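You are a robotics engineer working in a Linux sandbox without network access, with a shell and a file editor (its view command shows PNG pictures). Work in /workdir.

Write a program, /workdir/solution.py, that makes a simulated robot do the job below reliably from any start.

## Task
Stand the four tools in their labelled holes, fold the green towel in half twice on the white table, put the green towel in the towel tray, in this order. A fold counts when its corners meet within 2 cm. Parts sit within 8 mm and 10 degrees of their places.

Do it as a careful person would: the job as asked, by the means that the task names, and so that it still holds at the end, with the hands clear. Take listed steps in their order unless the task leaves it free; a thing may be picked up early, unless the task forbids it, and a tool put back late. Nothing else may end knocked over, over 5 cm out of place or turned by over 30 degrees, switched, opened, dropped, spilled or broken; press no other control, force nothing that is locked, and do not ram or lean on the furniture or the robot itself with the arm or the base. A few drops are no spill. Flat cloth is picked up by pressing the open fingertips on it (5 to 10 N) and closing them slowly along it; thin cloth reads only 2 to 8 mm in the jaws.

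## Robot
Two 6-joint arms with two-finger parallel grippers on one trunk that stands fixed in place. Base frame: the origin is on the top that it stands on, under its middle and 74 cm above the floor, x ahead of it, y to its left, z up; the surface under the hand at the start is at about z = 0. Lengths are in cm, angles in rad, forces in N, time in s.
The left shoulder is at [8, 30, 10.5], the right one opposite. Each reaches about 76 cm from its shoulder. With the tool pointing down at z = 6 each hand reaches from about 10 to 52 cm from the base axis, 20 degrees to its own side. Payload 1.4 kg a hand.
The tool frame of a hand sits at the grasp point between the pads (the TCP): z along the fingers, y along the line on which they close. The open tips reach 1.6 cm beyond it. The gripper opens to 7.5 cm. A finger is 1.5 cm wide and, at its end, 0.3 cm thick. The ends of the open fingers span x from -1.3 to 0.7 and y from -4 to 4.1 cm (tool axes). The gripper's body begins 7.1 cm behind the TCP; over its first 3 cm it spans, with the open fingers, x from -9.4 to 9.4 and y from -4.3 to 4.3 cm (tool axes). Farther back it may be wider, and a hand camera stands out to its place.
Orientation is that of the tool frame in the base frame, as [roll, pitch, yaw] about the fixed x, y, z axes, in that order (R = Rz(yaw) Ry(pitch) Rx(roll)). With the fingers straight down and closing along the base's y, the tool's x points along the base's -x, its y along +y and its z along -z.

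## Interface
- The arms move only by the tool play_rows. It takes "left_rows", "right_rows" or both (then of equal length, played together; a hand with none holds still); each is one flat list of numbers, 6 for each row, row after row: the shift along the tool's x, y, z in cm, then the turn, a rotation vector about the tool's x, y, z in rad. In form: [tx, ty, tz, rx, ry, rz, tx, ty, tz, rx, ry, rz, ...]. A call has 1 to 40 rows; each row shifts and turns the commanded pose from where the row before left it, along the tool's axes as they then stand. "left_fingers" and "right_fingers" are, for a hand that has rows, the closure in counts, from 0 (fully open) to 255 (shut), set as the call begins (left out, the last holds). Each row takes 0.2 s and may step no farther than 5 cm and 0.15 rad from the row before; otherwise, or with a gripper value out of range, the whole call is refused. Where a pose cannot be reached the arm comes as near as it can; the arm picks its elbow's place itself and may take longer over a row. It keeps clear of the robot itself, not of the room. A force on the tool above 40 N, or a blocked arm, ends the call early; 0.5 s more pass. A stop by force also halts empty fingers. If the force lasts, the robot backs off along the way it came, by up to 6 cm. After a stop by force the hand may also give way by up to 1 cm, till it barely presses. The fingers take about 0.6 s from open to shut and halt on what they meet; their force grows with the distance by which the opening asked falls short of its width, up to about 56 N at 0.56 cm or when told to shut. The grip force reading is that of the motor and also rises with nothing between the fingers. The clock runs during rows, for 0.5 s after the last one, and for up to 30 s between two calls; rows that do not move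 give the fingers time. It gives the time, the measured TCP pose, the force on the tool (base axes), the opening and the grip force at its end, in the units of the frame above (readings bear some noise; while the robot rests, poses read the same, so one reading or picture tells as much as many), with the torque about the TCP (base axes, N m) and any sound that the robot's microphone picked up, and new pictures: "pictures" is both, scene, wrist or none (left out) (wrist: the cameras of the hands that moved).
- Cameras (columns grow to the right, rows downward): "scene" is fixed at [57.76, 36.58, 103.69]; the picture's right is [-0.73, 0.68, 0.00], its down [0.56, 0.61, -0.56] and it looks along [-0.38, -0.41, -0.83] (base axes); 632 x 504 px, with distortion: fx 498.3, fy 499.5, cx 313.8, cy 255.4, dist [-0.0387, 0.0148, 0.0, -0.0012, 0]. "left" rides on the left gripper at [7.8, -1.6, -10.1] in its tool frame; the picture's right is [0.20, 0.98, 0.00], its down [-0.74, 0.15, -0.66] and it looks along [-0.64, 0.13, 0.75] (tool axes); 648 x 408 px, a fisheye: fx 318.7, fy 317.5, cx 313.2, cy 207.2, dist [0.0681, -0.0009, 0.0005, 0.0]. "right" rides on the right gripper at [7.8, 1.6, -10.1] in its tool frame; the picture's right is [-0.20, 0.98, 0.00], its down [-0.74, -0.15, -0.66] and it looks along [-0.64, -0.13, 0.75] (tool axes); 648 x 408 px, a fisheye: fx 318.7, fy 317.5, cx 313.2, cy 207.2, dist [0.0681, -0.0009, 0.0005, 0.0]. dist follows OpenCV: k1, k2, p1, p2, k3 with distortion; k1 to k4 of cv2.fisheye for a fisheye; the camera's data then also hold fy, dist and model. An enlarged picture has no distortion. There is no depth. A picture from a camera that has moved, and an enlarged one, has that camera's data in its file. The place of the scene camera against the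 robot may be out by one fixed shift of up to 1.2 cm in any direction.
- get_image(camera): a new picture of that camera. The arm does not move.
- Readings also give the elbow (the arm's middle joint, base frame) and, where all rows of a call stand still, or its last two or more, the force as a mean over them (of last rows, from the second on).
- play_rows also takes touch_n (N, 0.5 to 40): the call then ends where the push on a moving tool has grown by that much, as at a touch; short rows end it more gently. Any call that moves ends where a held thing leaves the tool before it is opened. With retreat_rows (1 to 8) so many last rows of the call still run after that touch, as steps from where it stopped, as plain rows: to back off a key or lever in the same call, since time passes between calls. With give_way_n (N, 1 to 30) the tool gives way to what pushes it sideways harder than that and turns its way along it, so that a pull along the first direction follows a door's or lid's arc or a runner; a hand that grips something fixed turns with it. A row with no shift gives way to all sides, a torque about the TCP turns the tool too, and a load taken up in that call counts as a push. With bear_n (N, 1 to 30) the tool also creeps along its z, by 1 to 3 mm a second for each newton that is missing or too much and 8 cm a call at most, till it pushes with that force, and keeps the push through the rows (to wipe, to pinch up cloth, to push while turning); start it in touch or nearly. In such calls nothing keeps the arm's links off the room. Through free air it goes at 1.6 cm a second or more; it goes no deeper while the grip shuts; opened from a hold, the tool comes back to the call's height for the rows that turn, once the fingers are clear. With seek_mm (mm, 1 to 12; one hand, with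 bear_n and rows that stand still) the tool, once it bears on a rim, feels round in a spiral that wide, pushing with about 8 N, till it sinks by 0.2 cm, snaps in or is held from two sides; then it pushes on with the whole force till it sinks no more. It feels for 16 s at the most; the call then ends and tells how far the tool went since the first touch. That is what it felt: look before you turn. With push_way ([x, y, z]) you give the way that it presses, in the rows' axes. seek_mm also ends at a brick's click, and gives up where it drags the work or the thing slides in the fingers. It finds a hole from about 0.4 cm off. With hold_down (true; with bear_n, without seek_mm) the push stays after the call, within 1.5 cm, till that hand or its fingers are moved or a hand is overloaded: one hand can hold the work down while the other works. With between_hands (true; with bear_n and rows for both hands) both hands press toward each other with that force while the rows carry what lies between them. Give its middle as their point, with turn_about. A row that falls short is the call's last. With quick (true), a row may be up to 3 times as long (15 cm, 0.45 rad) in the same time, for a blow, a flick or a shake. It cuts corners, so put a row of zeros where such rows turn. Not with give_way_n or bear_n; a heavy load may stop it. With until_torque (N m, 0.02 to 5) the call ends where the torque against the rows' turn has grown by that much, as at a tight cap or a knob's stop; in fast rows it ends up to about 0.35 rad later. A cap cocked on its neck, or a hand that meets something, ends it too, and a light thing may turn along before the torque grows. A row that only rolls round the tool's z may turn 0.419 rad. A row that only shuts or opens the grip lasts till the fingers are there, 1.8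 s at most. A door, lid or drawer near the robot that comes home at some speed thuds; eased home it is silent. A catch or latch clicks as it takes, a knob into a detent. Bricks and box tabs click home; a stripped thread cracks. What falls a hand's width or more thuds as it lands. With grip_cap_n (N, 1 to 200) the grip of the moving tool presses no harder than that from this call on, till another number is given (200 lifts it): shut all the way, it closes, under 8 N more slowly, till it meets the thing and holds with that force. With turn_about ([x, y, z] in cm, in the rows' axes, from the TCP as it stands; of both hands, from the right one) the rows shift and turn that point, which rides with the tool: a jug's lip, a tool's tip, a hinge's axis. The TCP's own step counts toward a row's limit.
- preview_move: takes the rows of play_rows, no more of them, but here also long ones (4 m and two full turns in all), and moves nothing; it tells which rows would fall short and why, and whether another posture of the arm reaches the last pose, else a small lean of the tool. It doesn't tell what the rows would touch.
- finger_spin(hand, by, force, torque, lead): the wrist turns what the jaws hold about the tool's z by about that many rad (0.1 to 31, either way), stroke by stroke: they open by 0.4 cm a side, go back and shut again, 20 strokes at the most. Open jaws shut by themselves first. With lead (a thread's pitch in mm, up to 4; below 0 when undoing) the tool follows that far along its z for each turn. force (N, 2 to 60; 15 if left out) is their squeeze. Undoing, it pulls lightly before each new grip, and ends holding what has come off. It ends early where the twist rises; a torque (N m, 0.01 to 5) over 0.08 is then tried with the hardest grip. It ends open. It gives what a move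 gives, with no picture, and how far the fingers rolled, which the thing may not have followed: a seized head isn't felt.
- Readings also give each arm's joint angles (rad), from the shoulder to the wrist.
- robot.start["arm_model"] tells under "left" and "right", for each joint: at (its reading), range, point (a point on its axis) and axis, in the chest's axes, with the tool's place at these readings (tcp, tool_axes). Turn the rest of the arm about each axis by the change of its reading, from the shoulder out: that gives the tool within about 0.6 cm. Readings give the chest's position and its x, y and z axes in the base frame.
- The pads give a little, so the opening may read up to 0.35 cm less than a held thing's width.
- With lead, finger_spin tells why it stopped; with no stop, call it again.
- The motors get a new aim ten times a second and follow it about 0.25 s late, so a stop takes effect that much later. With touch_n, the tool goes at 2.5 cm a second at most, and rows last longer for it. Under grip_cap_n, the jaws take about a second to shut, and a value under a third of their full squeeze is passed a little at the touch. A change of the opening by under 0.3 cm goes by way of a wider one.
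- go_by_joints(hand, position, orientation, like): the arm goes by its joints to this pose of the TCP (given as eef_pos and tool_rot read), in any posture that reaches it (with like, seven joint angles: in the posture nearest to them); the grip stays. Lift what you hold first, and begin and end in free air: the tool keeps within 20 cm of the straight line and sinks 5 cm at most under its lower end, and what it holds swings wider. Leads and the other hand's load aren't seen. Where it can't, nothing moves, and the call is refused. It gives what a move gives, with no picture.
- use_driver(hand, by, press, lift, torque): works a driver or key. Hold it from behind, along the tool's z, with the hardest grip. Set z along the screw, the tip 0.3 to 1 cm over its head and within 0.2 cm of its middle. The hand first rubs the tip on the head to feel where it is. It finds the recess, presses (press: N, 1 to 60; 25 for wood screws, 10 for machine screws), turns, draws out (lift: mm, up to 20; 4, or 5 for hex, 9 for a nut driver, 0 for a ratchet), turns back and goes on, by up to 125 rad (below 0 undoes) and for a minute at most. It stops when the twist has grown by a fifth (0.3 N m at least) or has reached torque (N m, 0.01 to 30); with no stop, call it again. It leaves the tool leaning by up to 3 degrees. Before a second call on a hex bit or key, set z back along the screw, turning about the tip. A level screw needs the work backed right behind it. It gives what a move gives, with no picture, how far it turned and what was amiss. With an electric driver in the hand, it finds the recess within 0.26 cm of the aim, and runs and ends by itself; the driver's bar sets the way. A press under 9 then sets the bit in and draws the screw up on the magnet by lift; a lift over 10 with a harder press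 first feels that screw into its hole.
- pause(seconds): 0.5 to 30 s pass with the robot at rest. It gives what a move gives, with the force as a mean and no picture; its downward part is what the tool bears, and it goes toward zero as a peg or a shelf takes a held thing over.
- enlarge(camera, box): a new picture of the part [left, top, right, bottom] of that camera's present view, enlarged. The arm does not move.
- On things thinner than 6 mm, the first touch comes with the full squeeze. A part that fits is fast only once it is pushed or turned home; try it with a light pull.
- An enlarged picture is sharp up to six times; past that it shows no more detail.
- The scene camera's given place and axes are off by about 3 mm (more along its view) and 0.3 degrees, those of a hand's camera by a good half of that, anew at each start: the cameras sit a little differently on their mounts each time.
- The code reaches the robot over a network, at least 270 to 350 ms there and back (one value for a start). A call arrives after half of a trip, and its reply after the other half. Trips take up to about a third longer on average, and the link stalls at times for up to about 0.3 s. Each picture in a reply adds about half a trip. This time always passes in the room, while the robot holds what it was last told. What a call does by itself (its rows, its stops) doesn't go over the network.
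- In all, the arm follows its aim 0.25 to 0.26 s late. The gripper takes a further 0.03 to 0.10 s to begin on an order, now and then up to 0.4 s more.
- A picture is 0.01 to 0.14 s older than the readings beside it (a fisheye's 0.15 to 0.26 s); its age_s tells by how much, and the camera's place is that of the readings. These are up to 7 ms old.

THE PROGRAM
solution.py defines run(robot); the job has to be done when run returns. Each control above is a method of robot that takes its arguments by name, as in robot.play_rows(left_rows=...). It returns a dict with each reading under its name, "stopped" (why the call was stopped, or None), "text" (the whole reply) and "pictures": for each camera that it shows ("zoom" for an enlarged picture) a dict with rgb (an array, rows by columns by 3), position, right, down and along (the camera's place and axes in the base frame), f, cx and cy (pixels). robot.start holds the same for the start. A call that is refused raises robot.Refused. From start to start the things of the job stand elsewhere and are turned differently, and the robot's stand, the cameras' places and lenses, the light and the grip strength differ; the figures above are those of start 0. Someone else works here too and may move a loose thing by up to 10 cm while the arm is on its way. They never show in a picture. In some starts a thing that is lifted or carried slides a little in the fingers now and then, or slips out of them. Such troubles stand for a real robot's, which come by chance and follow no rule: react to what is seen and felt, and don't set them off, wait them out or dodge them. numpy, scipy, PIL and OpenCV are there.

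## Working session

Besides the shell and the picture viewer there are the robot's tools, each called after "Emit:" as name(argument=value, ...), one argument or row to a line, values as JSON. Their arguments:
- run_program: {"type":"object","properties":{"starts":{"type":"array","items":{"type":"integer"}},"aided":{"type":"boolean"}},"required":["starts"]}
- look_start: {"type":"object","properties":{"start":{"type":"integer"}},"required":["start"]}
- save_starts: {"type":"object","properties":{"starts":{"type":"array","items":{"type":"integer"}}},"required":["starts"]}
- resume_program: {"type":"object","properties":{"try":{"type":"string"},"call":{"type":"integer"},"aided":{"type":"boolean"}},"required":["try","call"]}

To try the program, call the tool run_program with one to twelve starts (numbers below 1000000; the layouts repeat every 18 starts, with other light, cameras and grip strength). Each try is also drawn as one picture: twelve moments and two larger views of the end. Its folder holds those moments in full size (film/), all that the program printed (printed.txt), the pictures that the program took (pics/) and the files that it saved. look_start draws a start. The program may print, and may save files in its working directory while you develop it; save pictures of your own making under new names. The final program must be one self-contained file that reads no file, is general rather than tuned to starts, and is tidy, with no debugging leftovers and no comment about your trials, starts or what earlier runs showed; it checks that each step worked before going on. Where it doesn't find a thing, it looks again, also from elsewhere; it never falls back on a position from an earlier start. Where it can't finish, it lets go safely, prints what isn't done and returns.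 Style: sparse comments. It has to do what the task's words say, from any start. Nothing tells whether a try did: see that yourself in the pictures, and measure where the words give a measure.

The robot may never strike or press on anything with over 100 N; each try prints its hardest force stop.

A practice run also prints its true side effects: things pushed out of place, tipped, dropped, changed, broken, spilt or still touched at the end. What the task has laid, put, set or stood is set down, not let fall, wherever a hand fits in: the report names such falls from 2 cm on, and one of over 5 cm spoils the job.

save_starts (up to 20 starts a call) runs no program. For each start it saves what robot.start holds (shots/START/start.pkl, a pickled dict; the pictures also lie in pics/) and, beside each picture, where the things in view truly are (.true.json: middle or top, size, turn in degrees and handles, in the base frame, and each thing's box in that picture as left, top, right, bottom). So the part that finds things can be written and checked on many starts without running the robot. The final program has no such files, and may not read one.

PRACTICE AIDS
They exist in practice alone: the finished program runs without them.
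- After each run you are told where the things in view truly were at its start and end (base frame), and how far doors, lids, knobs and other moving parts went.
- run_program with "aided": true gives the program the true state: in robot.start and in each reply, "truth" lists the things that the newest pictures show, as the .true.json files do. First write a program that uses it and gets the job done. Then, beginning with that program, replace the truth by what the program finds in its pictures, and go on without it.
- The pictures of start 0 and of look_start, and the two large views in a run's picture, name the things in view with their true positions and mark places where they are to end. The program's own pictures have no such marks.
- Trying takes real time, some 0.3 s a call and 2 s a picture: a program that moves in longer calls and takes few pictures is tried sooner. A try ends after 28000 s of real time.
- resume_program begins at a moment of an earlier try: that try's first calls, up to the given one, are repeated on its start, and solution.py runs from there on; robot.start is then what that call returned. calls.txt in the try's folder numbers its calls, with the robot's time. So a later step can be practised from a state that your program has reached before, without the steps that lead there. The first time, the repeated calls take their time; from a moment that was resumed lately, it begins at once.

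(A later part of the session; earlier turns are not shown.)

View /workdir/v/m0.png

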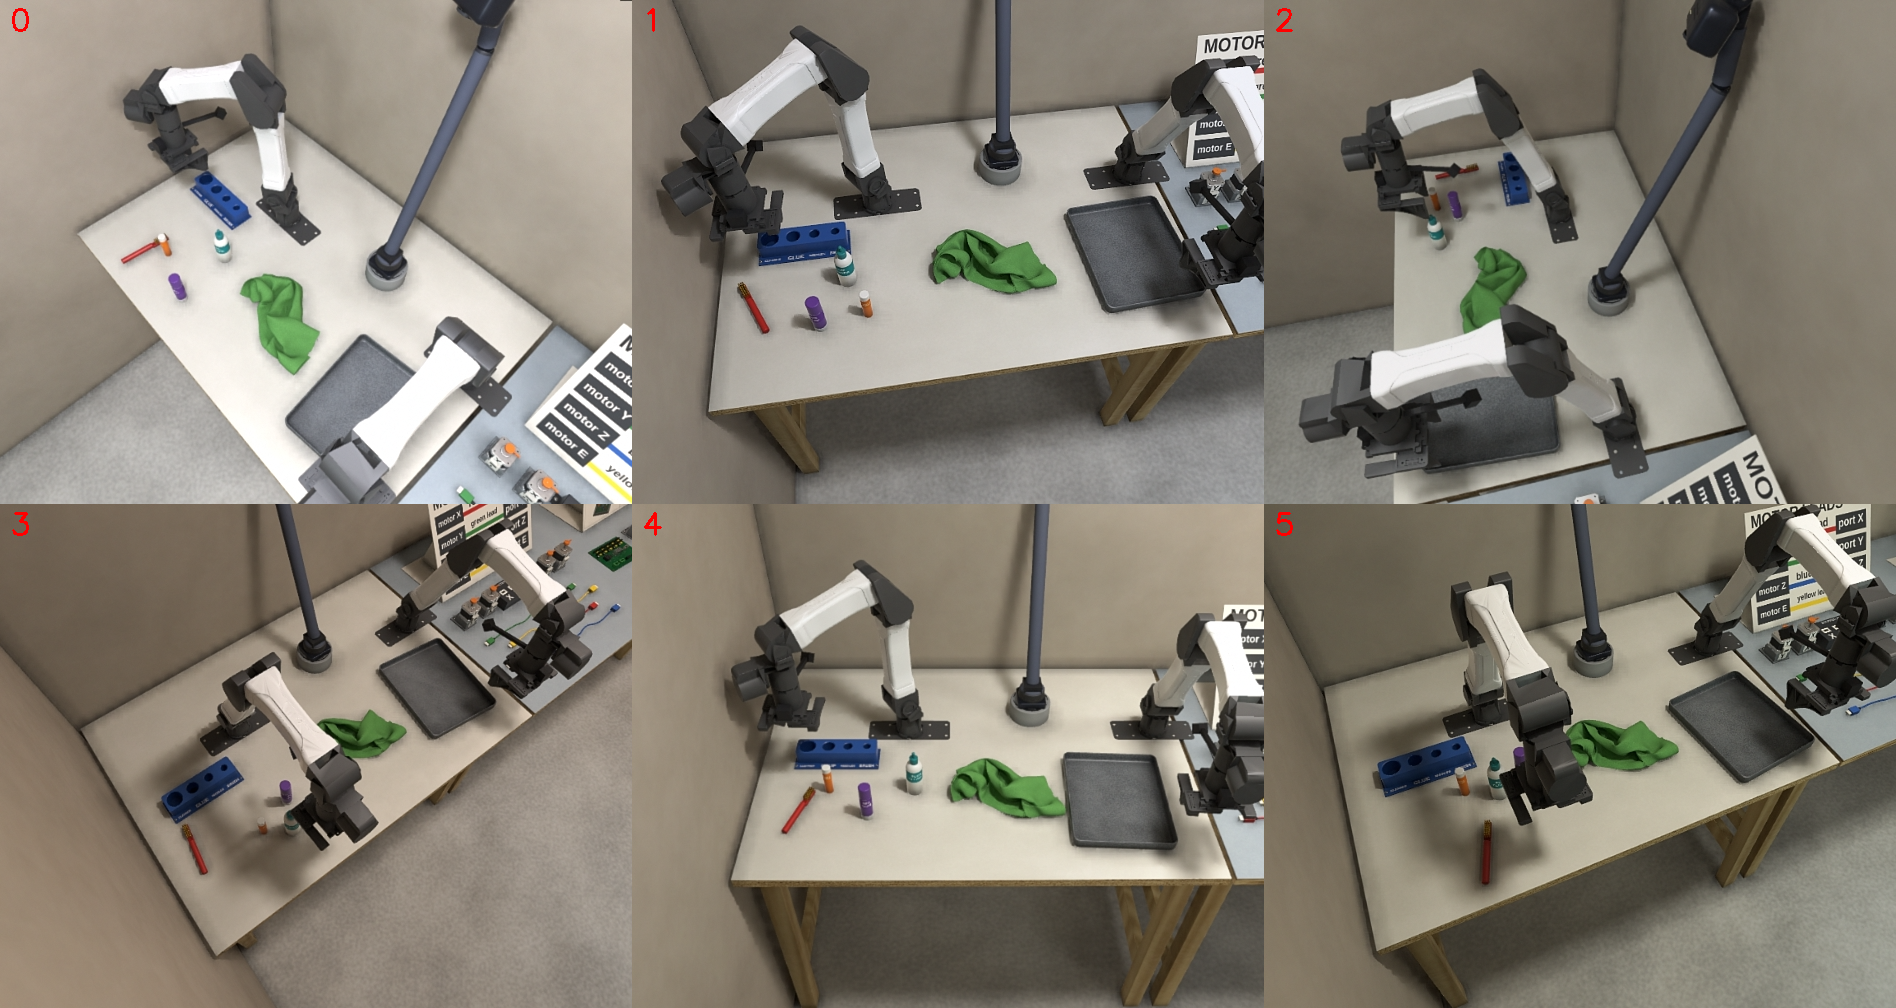

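View /workdir/v/m1.png

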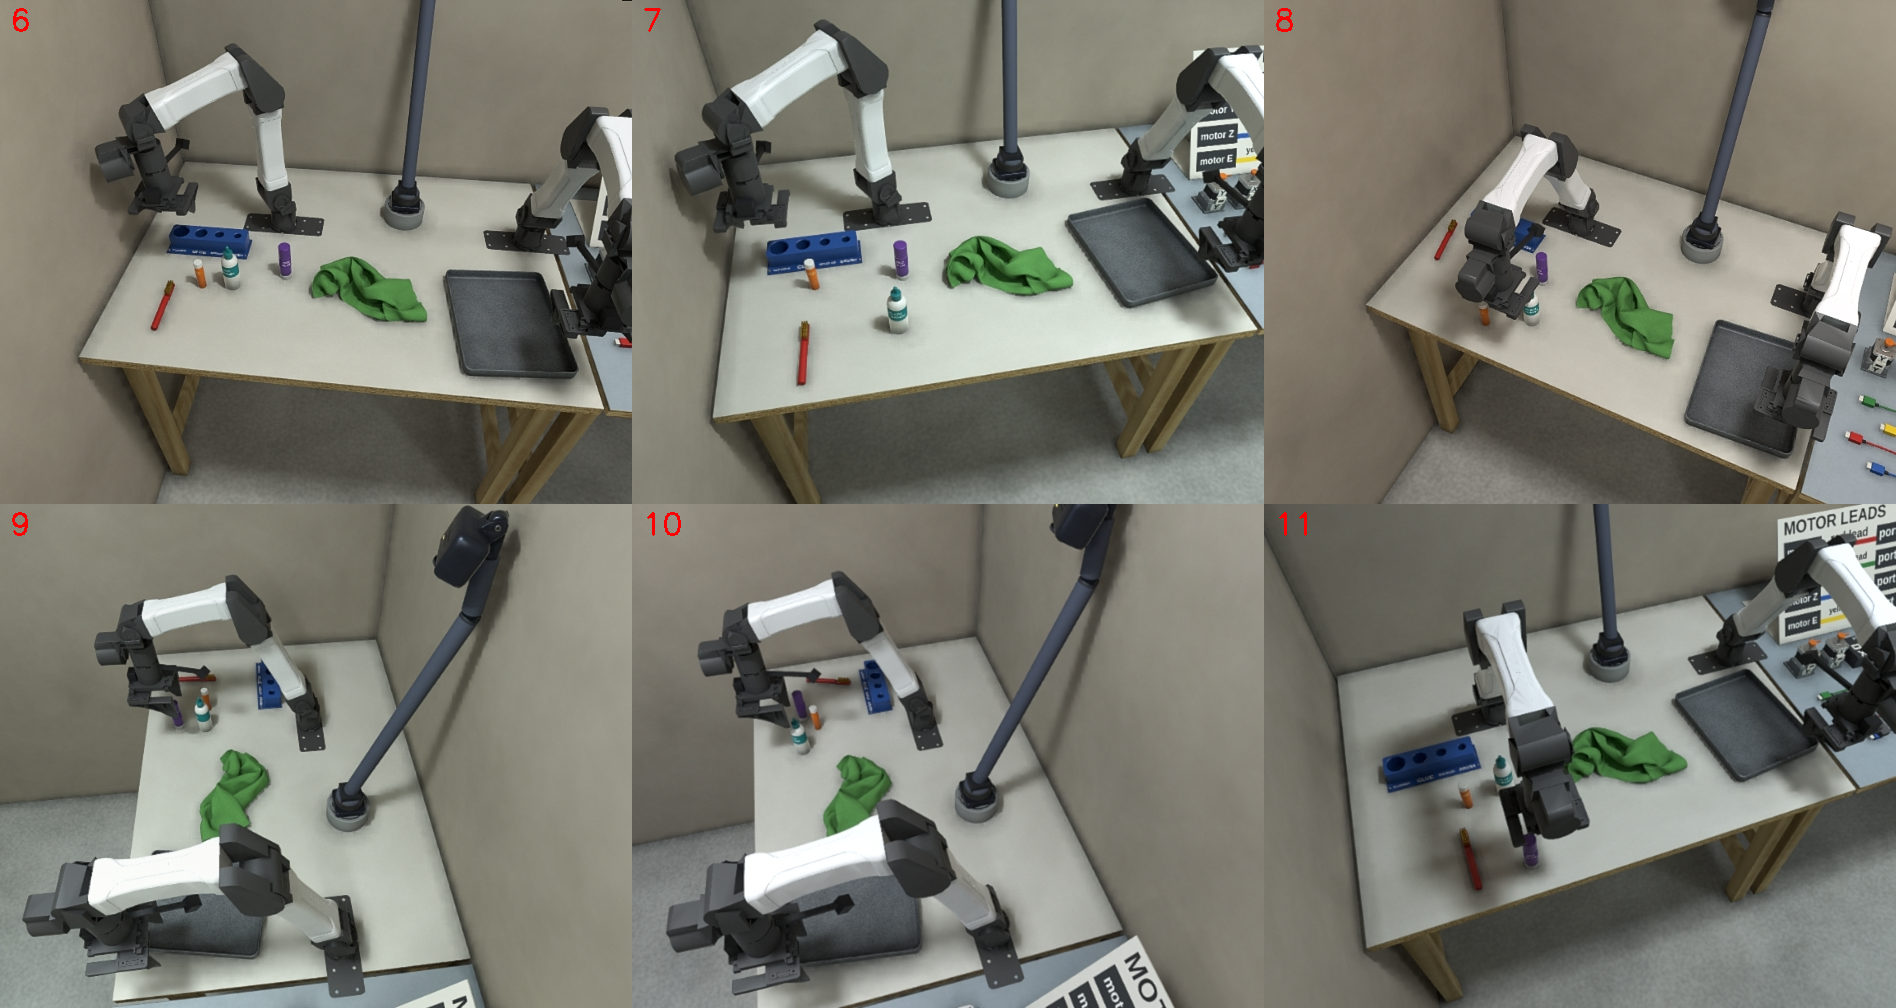

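View /workdir/v/m2.png

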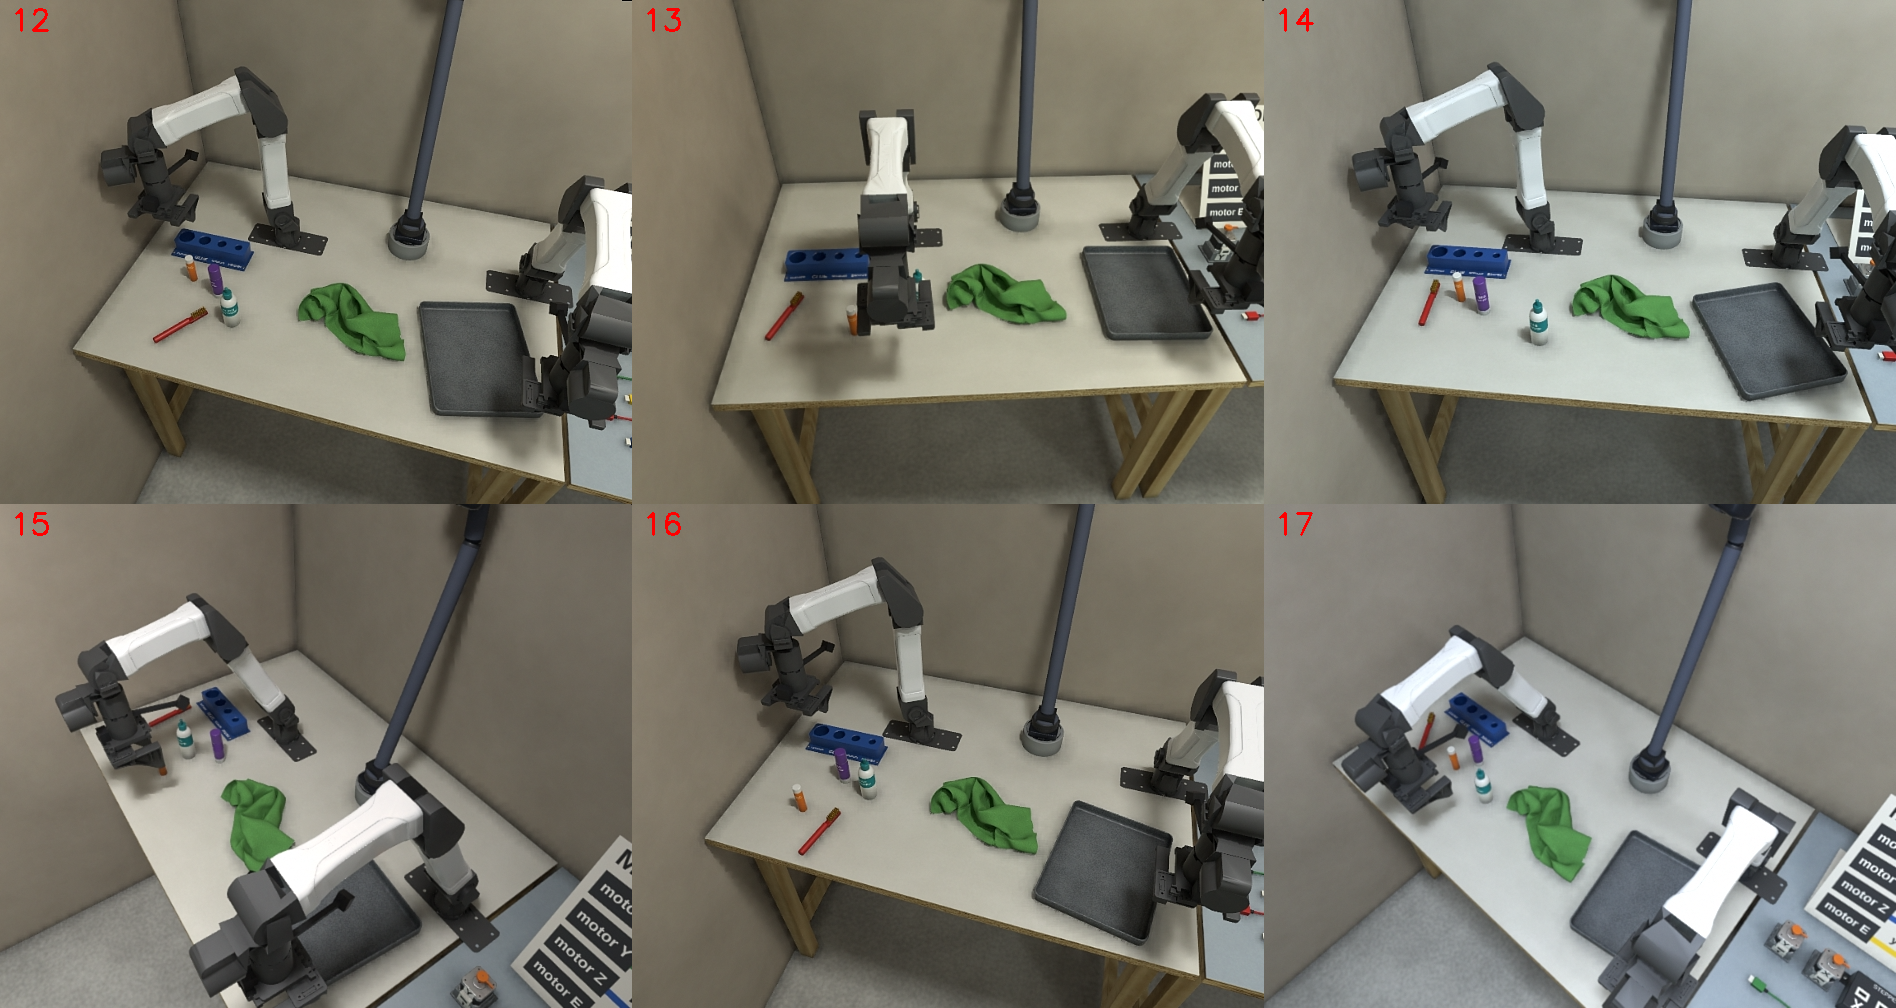

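```bash
cd /workdir && cat > solution.py <<'E'
import numpy as np, pickle, time, os
from scipy.spatial.transform import Rotation as Rot
def run(robot):
    print(os.getcwd(), os.listdir('.'))
    t=time.time()
    r=robot.enlarge(camera='scene',box=[140,220,300,340]); print(r['text']); print({k:v for k,v in r['pictures']['zoom'].items() if k!='rgb'}, r['pictures']['zoom']['rgb'].shape, time.time()-t)
    print(r.keys())
    print(r['truth'])
    r=robot.enlarge(camera='scene',box=[310,235,440,335]); print(r['pictures']['zoom']['rgb'].shape, time.time()-t)
    r=robot.enlarge(camera='scene',box=[90,110,220,240]); print(r['pictures']['zoom']['rgb'].shape, time.time()-t)
    r=robot.enlarge(camera='right',box=[240,0,580,160]); print(r['text']); print({k:v for k,v in r['pictures']['zoom'].items() if k!='rgb'},r['pictures']['zoom']['rgb'].shape, time.time()-t)
    r=robot.play_rows(right_rows=[0,0,-2,0,0,0]*4,left_rows=[0,0,-2,0,0,0]*4); print(r['text'],time.time()-t)
    for i in range(3):
        r=robot.play_rows(right_rows=[0,0,0,0,0,0]*2,left_rows=[0,0,0,0,0,0]*2); print(r['clock'],r['right_eef_pos'],r['left_eef_pos'],time.time()-t)
    for i in range(4):
        r=robot.play_rows(right_rows=[-0.3,0,0,0,0,0],left_rows=[0,0.3,0,0,0,0]); print(r['clock'],r['right_eef_pos'],r['right_ft_force'],r['left_eef_pos'],r['left_ft_force'],time.time()-t)
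    for i in range(4):
        r=robot.play_rows(right_rows=[0.3,0,0,0,0,0],left_rows=[0,-0.3,0,0,0,0]); print(r['clock'],r['right_eef_pos'],r['right_ft_force'],r['left_eef_pos'],r['left_ft_force'],time.time()-t)
    r=robot.preview_move(right_rows=[0,0,-30,0,0,0]); print(r['text'])
    r=robot.play_rows(right_rows=[0,0,0,0,0,0]*40,right_fingers=255,pictures='both'); print(r['text'],time.time()-t)
E
```

```text
(no output)
```

Emit:
run_program(
  starts=[4],
  aided=true,
)

```text
start 4: the program ran to its end; ended at 26 s after 18 calls; force stops 0; side effects: none; picture: runs/002_start4/film.png
truly, at the start (base frame, cm): plate cleaner bottle middle [26.1, -28.1, 5.8], turned 116.0 degrees; bed glue tube middle [33.8, -38.1, 4.6], turned 105.0 degrees; nozzle needle tube middle [26.3, -47.2, 3.7], turned 93.0 degrees; nozzle brush middle [32.8, -53.0, 1.0], turned -110.0 degrees; green towel middle [26.6, -9.2, 1.6], its own corners [[21.3, -13.7, 0.1], [30.3, -19.5, 1.0], [28.5, 3.7, 0.1], [23.9, 1.1, 0.1]], 24% lying open; white table top [15.5, -14.0, 0.0], turned -90.0 degrees; tray top [30.0, 16.4, 0.4], turned 87.0 degrees; red motor plug middle [35.3, 43.8, 0.6], turned -180.0 degrees; towel tray middle [30.0, 16.4, 1.3], turned 87.0 degrees; blue motor plug middle [40.0, 48.8, 0.6], turned -180.0 degrees; green motor plug middle [25.9, 44.8, 0.6], turned -180.0 degrees; yellow motor plug middle [30.6, 49.8, 0.6], turned -180.0 degrees
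truly, at the end (base frame, cm): plate cleaner bottle middle [26.1, -28.1, 5.8], turned 116.0 degrees; bed glue tube middle [33.8, -38.1, 4.6], turned 105.0 degrees; nozzle needle tube middle [26.3, -47.2, 3.7], turned 93.0 degrees; nozzle brush middle [32.8, -53.0, 1.0], turned -110.0 degrees; green towel middle [26.6, -9.2, 1.6], its own corners [[21.3, -13.7, 0.1], [30.3, -19.5, 1.0], [28.5, 3.7, 0.1], [23.9, 1.1, 0.1]], 24% lying open; white table top [15.5, -14.0, 0.0], turned -90.0 degrees; tray top [30.0, 16.4, 0.4], turned 87.0 degrees; red motor plug middle [35.3, 43.8, 0.6], turned -180.0 degrees; towel tray middle [30.0, 16.4, 1.3], turned 87.0 degrees; blue motor plug middle [40.0, 48.8, 0.6], turned -180.0 degrees; green motor plug middle [25.9, 44.8, 0.6], turned -180.0 degrees; yellow motor plug middle [30.6, 49.8, 0.6], turned -180.0 degrees
 [-1.7, 2.3, -1.7]
right_torque: [0.0, 0.04, 0.0]
right_gripper_width: 7.51
right_finger_force: 0.1
right_joint angles: [-1.025, 0.028, 0.0, 1.649, 1.456, 1.583, -1.023]
right_elbow: [7.31, -32.5, 36.85]
left joints allow a turn about the tool's z of: [2.094, -2.094]
right joints allow a turn about the tool's z of: [3.316, -1.047]
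chest position: [-0.0, -0.01, 10.5]
chest axes: [[1.0, 0.0, 0.0], [0.0, 1.0, 0.0], [0.0, 0.0, 1.0]] 4.0149829387664795
4.6 [15.96, -53.99, 16.25] [39.59, 29.63, 15.05] 4.6320579051971436
5.8 [15.96, -54.0, 16.25] [39.59, 29.63, 15.05] 5.179746627807617
7.0 [15.96, -54.0, 16.25] [39.59, 29.63, 15.05] 6.0544610023498535
8.1 [16.17, -54.02, 16.33] [-0.8, 0.8, -0.7] [39.62, 29.8, 15.06] [0.4, -1.6, 0.1] 6.597568511962891
9.2 [16.49, -54.06, 16.31] [-1.0, 0.4, -0.9] [39.61, 30.18, 15.06] [-1.0, -0.4, -0.4] 7.116314649581909
10.3 [16.8, -54.05, 16.26] [-0.6, 0.9, -0.4] [39.62, 30.49, 15.07] [0.4, 0.2, 0.5] 7.635284185409546
11.4 [17.1, -54.07, 16.28] [-1.2, -1.0, -0.1] [39.62, 30.82, 15.02] [0.2, 0.1, 1.2] 8.173746109008789
12.5 [16.93, -54.14, 16.32] [1.3, -0.7, 0.7] [39.61, 30.74, 15.05] [1.7, -0.2, 1.4] 9.062973022460938
13.6 [16.72, -54.07, 16.25] [0.7, -1.7, 0.4] [39.62, 30.41, 15.07] [-0.2, -0.6, -0.5] 9.562753200531006
14.6 [16.46, -54.16, 16.26] [-0.1, 0.1, 0.5] [39.63, 30.1, 15.05] [-0.5, 0.3, -0.3] 10.162503719329834
15.7 [16.05, -54.11, 16.25] [0.8, -1.3, 0.4] [39.61, 29.79, 15.06] [0.0, 0.8, -0.3] 10.709794759750366
right hand would fall short: row 1 (row 1: joint 4 at its end (1 is at the shoulder); short by 28.2 cm and 0.0 rad; no clear posture reaches the last pose from here)
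clock: 25.2
left_eef_pos: [39.62, 29.78, 15.06]
left_tool_rot: [-3.138, -0.009, -3.141]
left_ft_force: [0.2, 0.3, -0.3]
left_mean force: [-0.8, 0.17, -0.35]
left_torque: [-0.04, -0.01, 0.0]
left_gripper_width: 7.49
left_finger_force: 0.0
left_joint angles: [0.003, 0.45, 0.0, 1.171, 1.529, 1.567, 0.003]
left_elbow: [19.31, 29.92, 34.49]
right_eef_pos: [16.0, -54.1, 16.25]
right_tool_rot: [-3.131, -0.009, 3.138]
right_ft_force: [0.9, -1.2, -0.4]
right_mean force: [0.56, -0.45, 0.29]
right_torque: [-0.01, -0.01, 0.01]
right_gripper_width: 0.02
right_finger_force: 38.5
right_joint angles: [-1.026, 0.038, 0.0, 1.641, 1.459, 1.583, -1.021]
right_elbow: [7.49, -32.56, 36.96]
right joints allow a turn about the tool's z of: [3.316, -0.873]
chest position: [-0.0, -0.01, 10.5]
chest axes: [[1.0, 0.0, 0.0], [0.0, 1.0, 0.0], [0.0, 0.0, 1.0]] 16.072948694229126
```

```bash
cd /workdir; ls -R runs/002_start4 | head -50; head -c 4500 runs/002_start4/printed.txt | cut -c1-700; cat runs/002_start4/calls.txt | cut -c1-200| head
```

```text
runs/002_start4:
calls.txt
film
film.png
pics
printed.txt
solution.py

runs/002_start4/film:
00_0s.png
01_0s.png
02_6s.png
03_6s.png
04_6s.png
05_11s.png
06_11s.png
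07_25s.png
08_25s.png
09_25s.png
10_26s.png
11_26s.png

runs/002_start4/pics:
000_left.json
000_left.png
000_right.json
000_right.png
000_scene.json
000_scene.png
001_zoom.json
001_zoom.png
002_zoom.json
002_zoom.png
003_zoom.json
003_zoom.png
004_zoom.json
004_zoom.png
020_right.json
020_right.png
020_scene.json
020_scene.png
/workdir/runs/002_start4 ['.link', 'solution.py', 'printed.txt', 'pics']
3.94 times; it has an f, cx and cy of its own
{'position': array([125.73, -21.74, 105.96]), 'right': array([0.0058, 1.    , 0.    ]), 'down': array([ 0.6963, -0.0041, -0.7178]), 'along': array([-0.7177,  0.0042, -0.6963]), 'f': 2560.7, 'cx': 686.4, 'cy': 155.0, 'age_s': 0.081} (504, 632, 3) 0.7551343441009521
dict_keys(['stopped', 'text', '3.94 times; it has an f, cx and cy of its own', 'truth', 'pictures'])
[{'name': 'plate cleaner bottle', 'centre': [26.1, -28.1, 5.8], 'size': [3.5, 3.5, 11.6], 'yaw': 116.0, 'tilt': 0, 'foot_top_z': [0.0, 11.6]}, {'name': 'bed glue tube', 'centre': [33.8, -38.1, 4.6], 'size': [2.6, 2.6, 9.2], 'yaw': 105.0, 'tilt': 0, 'foot_top_z': [0.0, 9.2]}, {'name': 'nozzle needle tube', 'centre': [26.3, -47.2, 3.7], 'size': [1.9, 1.9, 7.4], 'yaw': 93.0, 'tilt': 0, 'foot_top_z': [0.0, 7.4]}, {'name': 'nozzle brush', 'centre': [32.8, -53.0, 1.0], 'size': [1.4, 1.9, 13.0], 'yaw': -110.0, 'tilt': 90, 'foot_top_z': [0.0, 1.9]}, {'name': 'green towel', 'centre': [26.6, -9.2, 1.6], 'corners': [[34.1, 4.4, 0.6], [23.1, 1.0, 1.3], [19.0, -15.0, 1.8], [30.3, -19.5, 1.0]], 'top_z': 5
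(504, 632, 3) 1.4368178844451904
(504, 632, 3) 2.1205146312713623
1.38 times; it has an f, cx and cy of its own
{'position': array([  8.27, -52.37,  22.41]), 'right': array([ 0.203 ,  0.9791, -0.0161]), 'down': array([ 0.7434, -0.1435,  0.6533]), 'along': array([ 0.6373, -0.1446, -0.757 ]), 'f': 438.5, 'cx': 115.4, 'cy': 564.6, 'age_s': 0.182} (648, 648, 3) 3.276421308517456
clock: 3.3
left_eef_pos: [39.57, 29.58, 15.05]
left_tool_rot: [-3.138, -0.011, 3.14]
left_ft_force: [2.0, 0.1, 0.8]
left_torque: [-0.01, 0.04, 0.01]
left_gripper_width: 7.49
left_finger_force: 0.0
left_joint angles: [0.01, 0.449, 0.0, 1.173, 1.531, 1.567, 0.009]
left_elbow: [19.51, 30.22, 34.36]
left hand out of reach, approached as far as the arm can: row 2 (row 2: joint 4 at its end (1 is at the shoulder); short by 0.8 cm and 0.0 rad)
right_eef_pos: [15.95, -53.98, 16.24]
right_tool_rot: [-3.128, -0.006, 3.14]
right_ft_force: [-1.7, 2.3, -1.7]
right_torque: [0.0, 0.04, 0.0]
right_gripper_width: 7.51
right_finger_force: 0.1
right_joint angles: [-1.025, 0.028, 0.0, 1.649, 1.456, 1.583, -1.023]
right_elbow: [7.31, -32.5, 36.85]
left joints allow a turn about the tool's z of: [2.094, -2.094]
right joints allow a turn about the tool's z of: [3.316, -1.047]
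chest position: [-0.0, -0.01, 10.5]
chest axes: [[1.0, 0.0, 0.0], [0.0, 1.0, 0.0], [0.0, 0.0, 1.0]] 4.0149829387664795
4.6 [15.96, -53.99, 16.25] [39.59, 29.63, 15.05] 4.6320579051971436
5.8 [15.96, -54.0, 16.25] [39.59, 29.63, 15.05] 5.179746627807617
7.0 [15.96, -54.0, 16.25] [39.59, 29.63, 15.05] 6.0544610023498535
8.1 [16.17, -54.02, 16.33] [-0.8, 0.8, -0.7] [39.62, 29.8, 15.06] [0.4, -1.6, 0.1] 6.597568511962891
9.2 [16.49, -54.06, 16.31] [-1.0, 0.4, -0.9] [39.61, 30.18, 15.06] [-1.0, -0.4, -0.4] 7.116314649581909
10.3 [16.8, -54.05, 16.26] [-0.6, 0.9, -0.4] [39.62, 30.49, 15.07] [0.4, 0.2, 0.5] 7.635284185409546
11.4 [17.1, -54.07, 16.28] [-1.2, -1.0, -0.1] [39.62, 30.82, 15.02] [0.2, 0.1, 1.2] 8.173746109008789
12.5 [16.93, -54.14, 16.32] [1.3, -0.7, 0.7] [39.61, 30.74, 15.05] [1.7, -0.2, 1.4] 9.062973022460938
13.6 [16.72, -54.07, 16.25] [0.7, -1.7, 0.4] [39.62, 30.41, 15.07] [-0.2, -0.6, -0.5] 9.562753200531006
14.6 [16.46, -54.16, 16.26] [-0.1, 0.1, 0.5] [39.63, 30.1, 15.05] [-0.5, 0.3, -0.3] 10.162503719329834
15.7 [16.05, -54.11, 16.25] [0.8, -1.3, 0.4] [39.61, 29.79, 15.06] [0.0, 0
1 0.2 s enlarge
2 0.7 s enlarge
3 1.3 s enlarge
4 1.9 s enlarge
5 3.3 s play_rows
6 4.6 s play_rows
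7 5.8 s play_rows
8 7.0 s play_rows
9 8.1 s play_rows
10 9.2 s play_rows
```

```bash
cd /workdir && cat > m.py <<'E'
import sys,cv2,numpy as np
# usage: m.py out cols scale files...
out,cols,sc=sys.argv[1],int(sys.argv[2]),float(sys.argv[3])
ims=[]
for f in sys.argv[4:]:
    im=cv2.imread(f)
    if im is None: continue
    im=cv2.resize(im,None,fx=sc,fy=sc,interpolation=cv2.INTER_AREA if sc<1 else cv2.INTER_CUBIC)
    p=f.split('/')
    cv2.putText(im,(p[1][4:]+' ' if p[0]=='runs' else '')+p[-1][:-4],(4,14),0,0.45,(0,0,255),1)
    ims.append(im)
h=max(i.shape[0] for i in ims); w=max(i.shape[1] for i in ims)
ims=[cv2.copyMakeBorder(i,0,h-i.shape[0],0,w-i.shape[1],0) for i in ims]
while len(ims)%cols: ims.append(np.zeros_like(ims[0]))
cv2.imwrite(out,np.vstack([np.hstack(ims[i:i+cols]) for i in range(0,len(ims),cols)]))
E
P=runs/002_start4/pics; python3 m.py v/a.png 3 1 $P/00[1-4]_zoom.png $P/020_right.png
```

```text
(no output)
```

View /workdir/v/a.png

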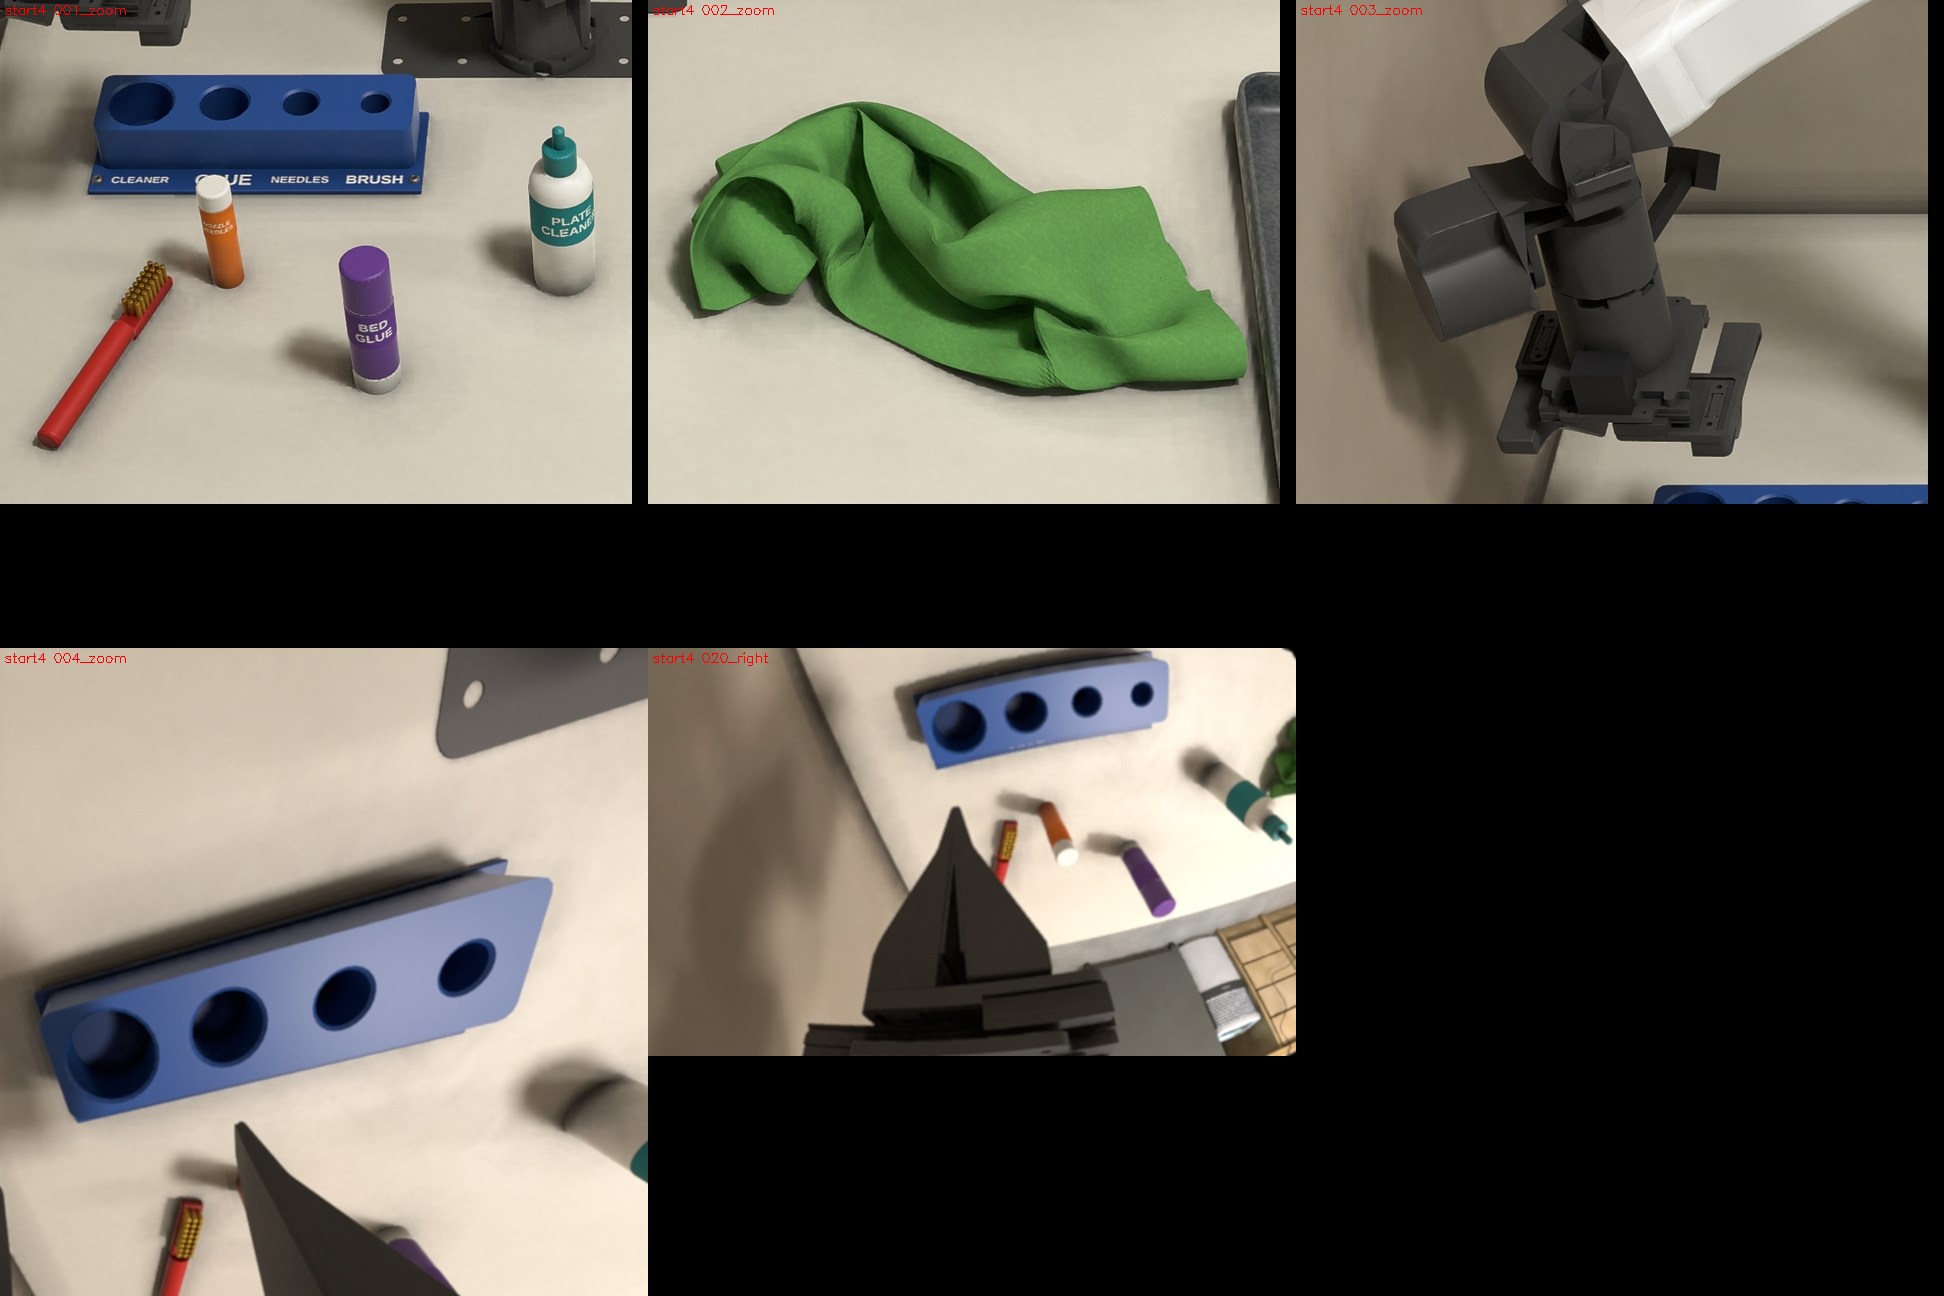

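```bash
cd /workdir && mkdir -p src dev && cat > src/00_head.py <<'E'
import numpy as np
import cv2
from scipy import ndimage
from scipy.optimize import least_squares
from scipy.spatial.transform import Rotation

UP = np.array([0.0, 0.0, 1.0])


class Failed(Exception):
    pass


def vec(*values):
    return np.array(values, float)


def norm(v):
    return float(np.linalg.norm(v))


def unit(v):
    v = np.asarray(v, float)
    return v / np.maximum(np.linalg.norm(v, axis=-1, keepdims=True), 1e-9)


def at(xy, z):
    return vec(xy[0], xy[1], z)


def heading(angle):
    return vec(np.cos(angle), np.sin(angle), 0)


def bearing(v):
    return float(np.arctan2(v[1], v[0]))


def wrap(angle, period=2 * np.pi):
    return (angle + period / 2) % period - period / 2


def turn(rotvec):
    return cv2.Rodrigues(np.asarray(rotvec, float))[0]


def rotvec(matrix):
    return Rotation.from_matrix(matrix).as_rotvec()


E
cat > src/10_camera.py <<'E'
class View:
    """A picture together with the camera that took it."""

    def __init__(self, picture):
        self.rgb = picture["rgb"]
        self.pos = np.array(picture["position"], float)
        axes = np.column_stack([picture[k] for k in ("right", "down", "along")])
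        self.rot = turn(rotvec(axes))
        self.focal = vec(picture["f"], picture.get("fy", picture["f"]))
        self.centre = vec(picture["cx"], picture["cy"])
        self.dist = np.array(picture.get("dist", np.zeros(5)), float)
        self.fisheye = picture.get("model") == "fisheye"
        self.size = vec(self.rgb.shape[1], self.rgb.shape[0])

    def bend(self, xy):
        r2 = (xy ** 2).sum(-1, keepdims=True)
        k1, k2, p1, p2, k3 = self.dist
        x, y = xy[..., :1], xy[..., 1:]
        skew = np.concatenate([2 * p1 * x * y + p2 * (r2 + 2 * x * x), p1 * (r2 + 2 * y * y) + 2 * p2 * x * y], -1)
        return xy * (1 + r2 * (k1 + r2 * (k2 + r2 * k3))) + skew

    def fisheye_gain(self, angle):
        return 1 + sum(k * angle ** (2 * i + 2) for i, k in enumerate(self.dist))

    def project(self, points):
        c = (np.asarray(points, float) - self.pos) @ self.rot
        if self.fisheye:
            r = np.maximum(np.linalg.norm(c[..., :2], axis=-1, keepdims=True), 1e-9)
            angle = np.arctan2(r, c[..., 2:])
            xy = c[..., :2] / r * angle * self.fisheye_gain(angle)
        else:
            xy = self.bend(c[..., :2] / np.maximum(c[..., 2:], 1e-3))
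        return xy * self.focal + self.centre

    def rays(self, pixels):
        seen = (np.asarray(pixels, float) - self.centre) / self.focal
        if self.fisheye:
            angle = r = np.maximum(np.linalg.norm(seen, axis=-1, keepdims=True), 1e-9)
            for _ in range(8):
                angle = r / self.fisheye_gain(angle)
            c = np.concatenate([seen / r * np.sin(angle), np.cos(angle)], -1)
        else:
            xy = seen
            for _ in range(6):
                xy = xy + seen - self.bend(xy)
            c = unit(np.concatenate([xy, np.ones_like(xy[..., :1])], -1))
        return c @ self.rot.T

    def on_level(self, pixels, z=0.0):
        d = self.rays(pixels)
        return self.pos + d * (z - self.pos[2]) / np.minimum(d[..., 2:], -1e-3)

    def shows(self, pixels, margin=0):
        return np.all((pixels >= margin) & (pixels <= self.size - 1 - margin), -1)


E
cat > dev/lib.py <<'E'
import glob,pickle,json,os,sys
_src=''.join(open(f).read() for f in sorted(glob.glob('/workdir/src/*.py')))
exec(compile(_src,'/workdir/dev/_all.py','exec'))
open('/workdir/dev/_all.py','w').write(_src)
np.set_printoptions(precision=2,suppress=True,linewidth=200)
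def load(s): return pickle.load(open(f'/workdir/shots/{s}/start.pkl','rb'))
def truth(s,cam='scene'): return {t['name']:t for t in json.load(open(f'/workdir/shots/{s}/pics/000_{cam}.true.json'))['things']}
def pic(path):
    d=json.load(open(path[:-4]+'.json')); d['rgb']=cv2.imread(path)[:,:,::-1].copy(); return d
def save(name,rgb): cv2.imwrite('/workdir/v/'+name+'.png',rgb[:,:,::-1] if rgb.ndim==3 else rgb)
def tile(ims,cols):
    ims=[i if i.ndim==3 else np.dstack([i]*3) for i in ims]
    h=max(i.shape[0] for i in ims); w=max(i.shape[1] for i in ims)
    ims=[cv2.copyMakeBorder(i,0,h-i.shape[0],0,w-i.shape[1],0) for i in ims]
    while len(ims)%cols: ims.append(np.zeros_like(ims[0]))
    return np.vstack([np.hstack(ims[i:i+cols]) for i in range(0,len(ims),cols)])
def poly(im,px,col=(255,0,0),closed=True,th=1):
    cv2.polylines(im,[np.round(np.clip(px,-3000,3000)*16).astype(np.int32)],closed,col,th,cv2.LINE_AA,4)
E
cat > dev/a1.py <<'E'
from lib import *
ims=[]
a=np.linspace(0,2*np.pi,40)
for s,cam in [(0,'right'),(1,'right'),(4,'right'),(3,'right'),(5,'right'),(8,'right'),(1,'left'),(2,'left'),(3,'left')]:
    v=View(load(s)['pictures'][cam]); T=truth(s,cam); im=v.rgb.copy()
    for n,t in T.items():
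        if 'box' in t: b=t['box']; cv2.rectangle(im,b[:2],b[2:],(255,0,255),1)
        if t.get('tilt')==0 and 'tray' not in n:
            for z in t['foot_top_z']:
                poly(im,v.project(np.c_[t['centre'][0]+t['size'][0]/2*np.cos(a),t['centre'][1]+t['size'][0]/2*np.sin(a),0*a+z]))
        if n=='towel tray':
            R=turn([0,0,np.radians(t['yaw'])]); c=np.array([[1,1],[1,-1],[-1,-1],[-1,1],[1,1]])*np.array(t['size'][:2])/2
            c=np.vstack([np.linspace(c[i],c[i+1],20) for i in range(4)])
            poly(im,v.project(np.c_[c,np.full(80,1.2)]@R.T+t['centre']))
    c=np.array([[50,35.5],[50,-63.5],[-19,-63.5],[-19,35.5],[50,35.5]]);c=np.vstack([np.linspace(c[i],c[i+1],50) for i in range(4)])
    poly(im,v.project(np.c_[c,0*c[:,0]]),(0,255,0))
    ims.append(im)
save('a',tile(ims,3))
E
cd dev && python3 a1.py
```

```text
(no output)
```

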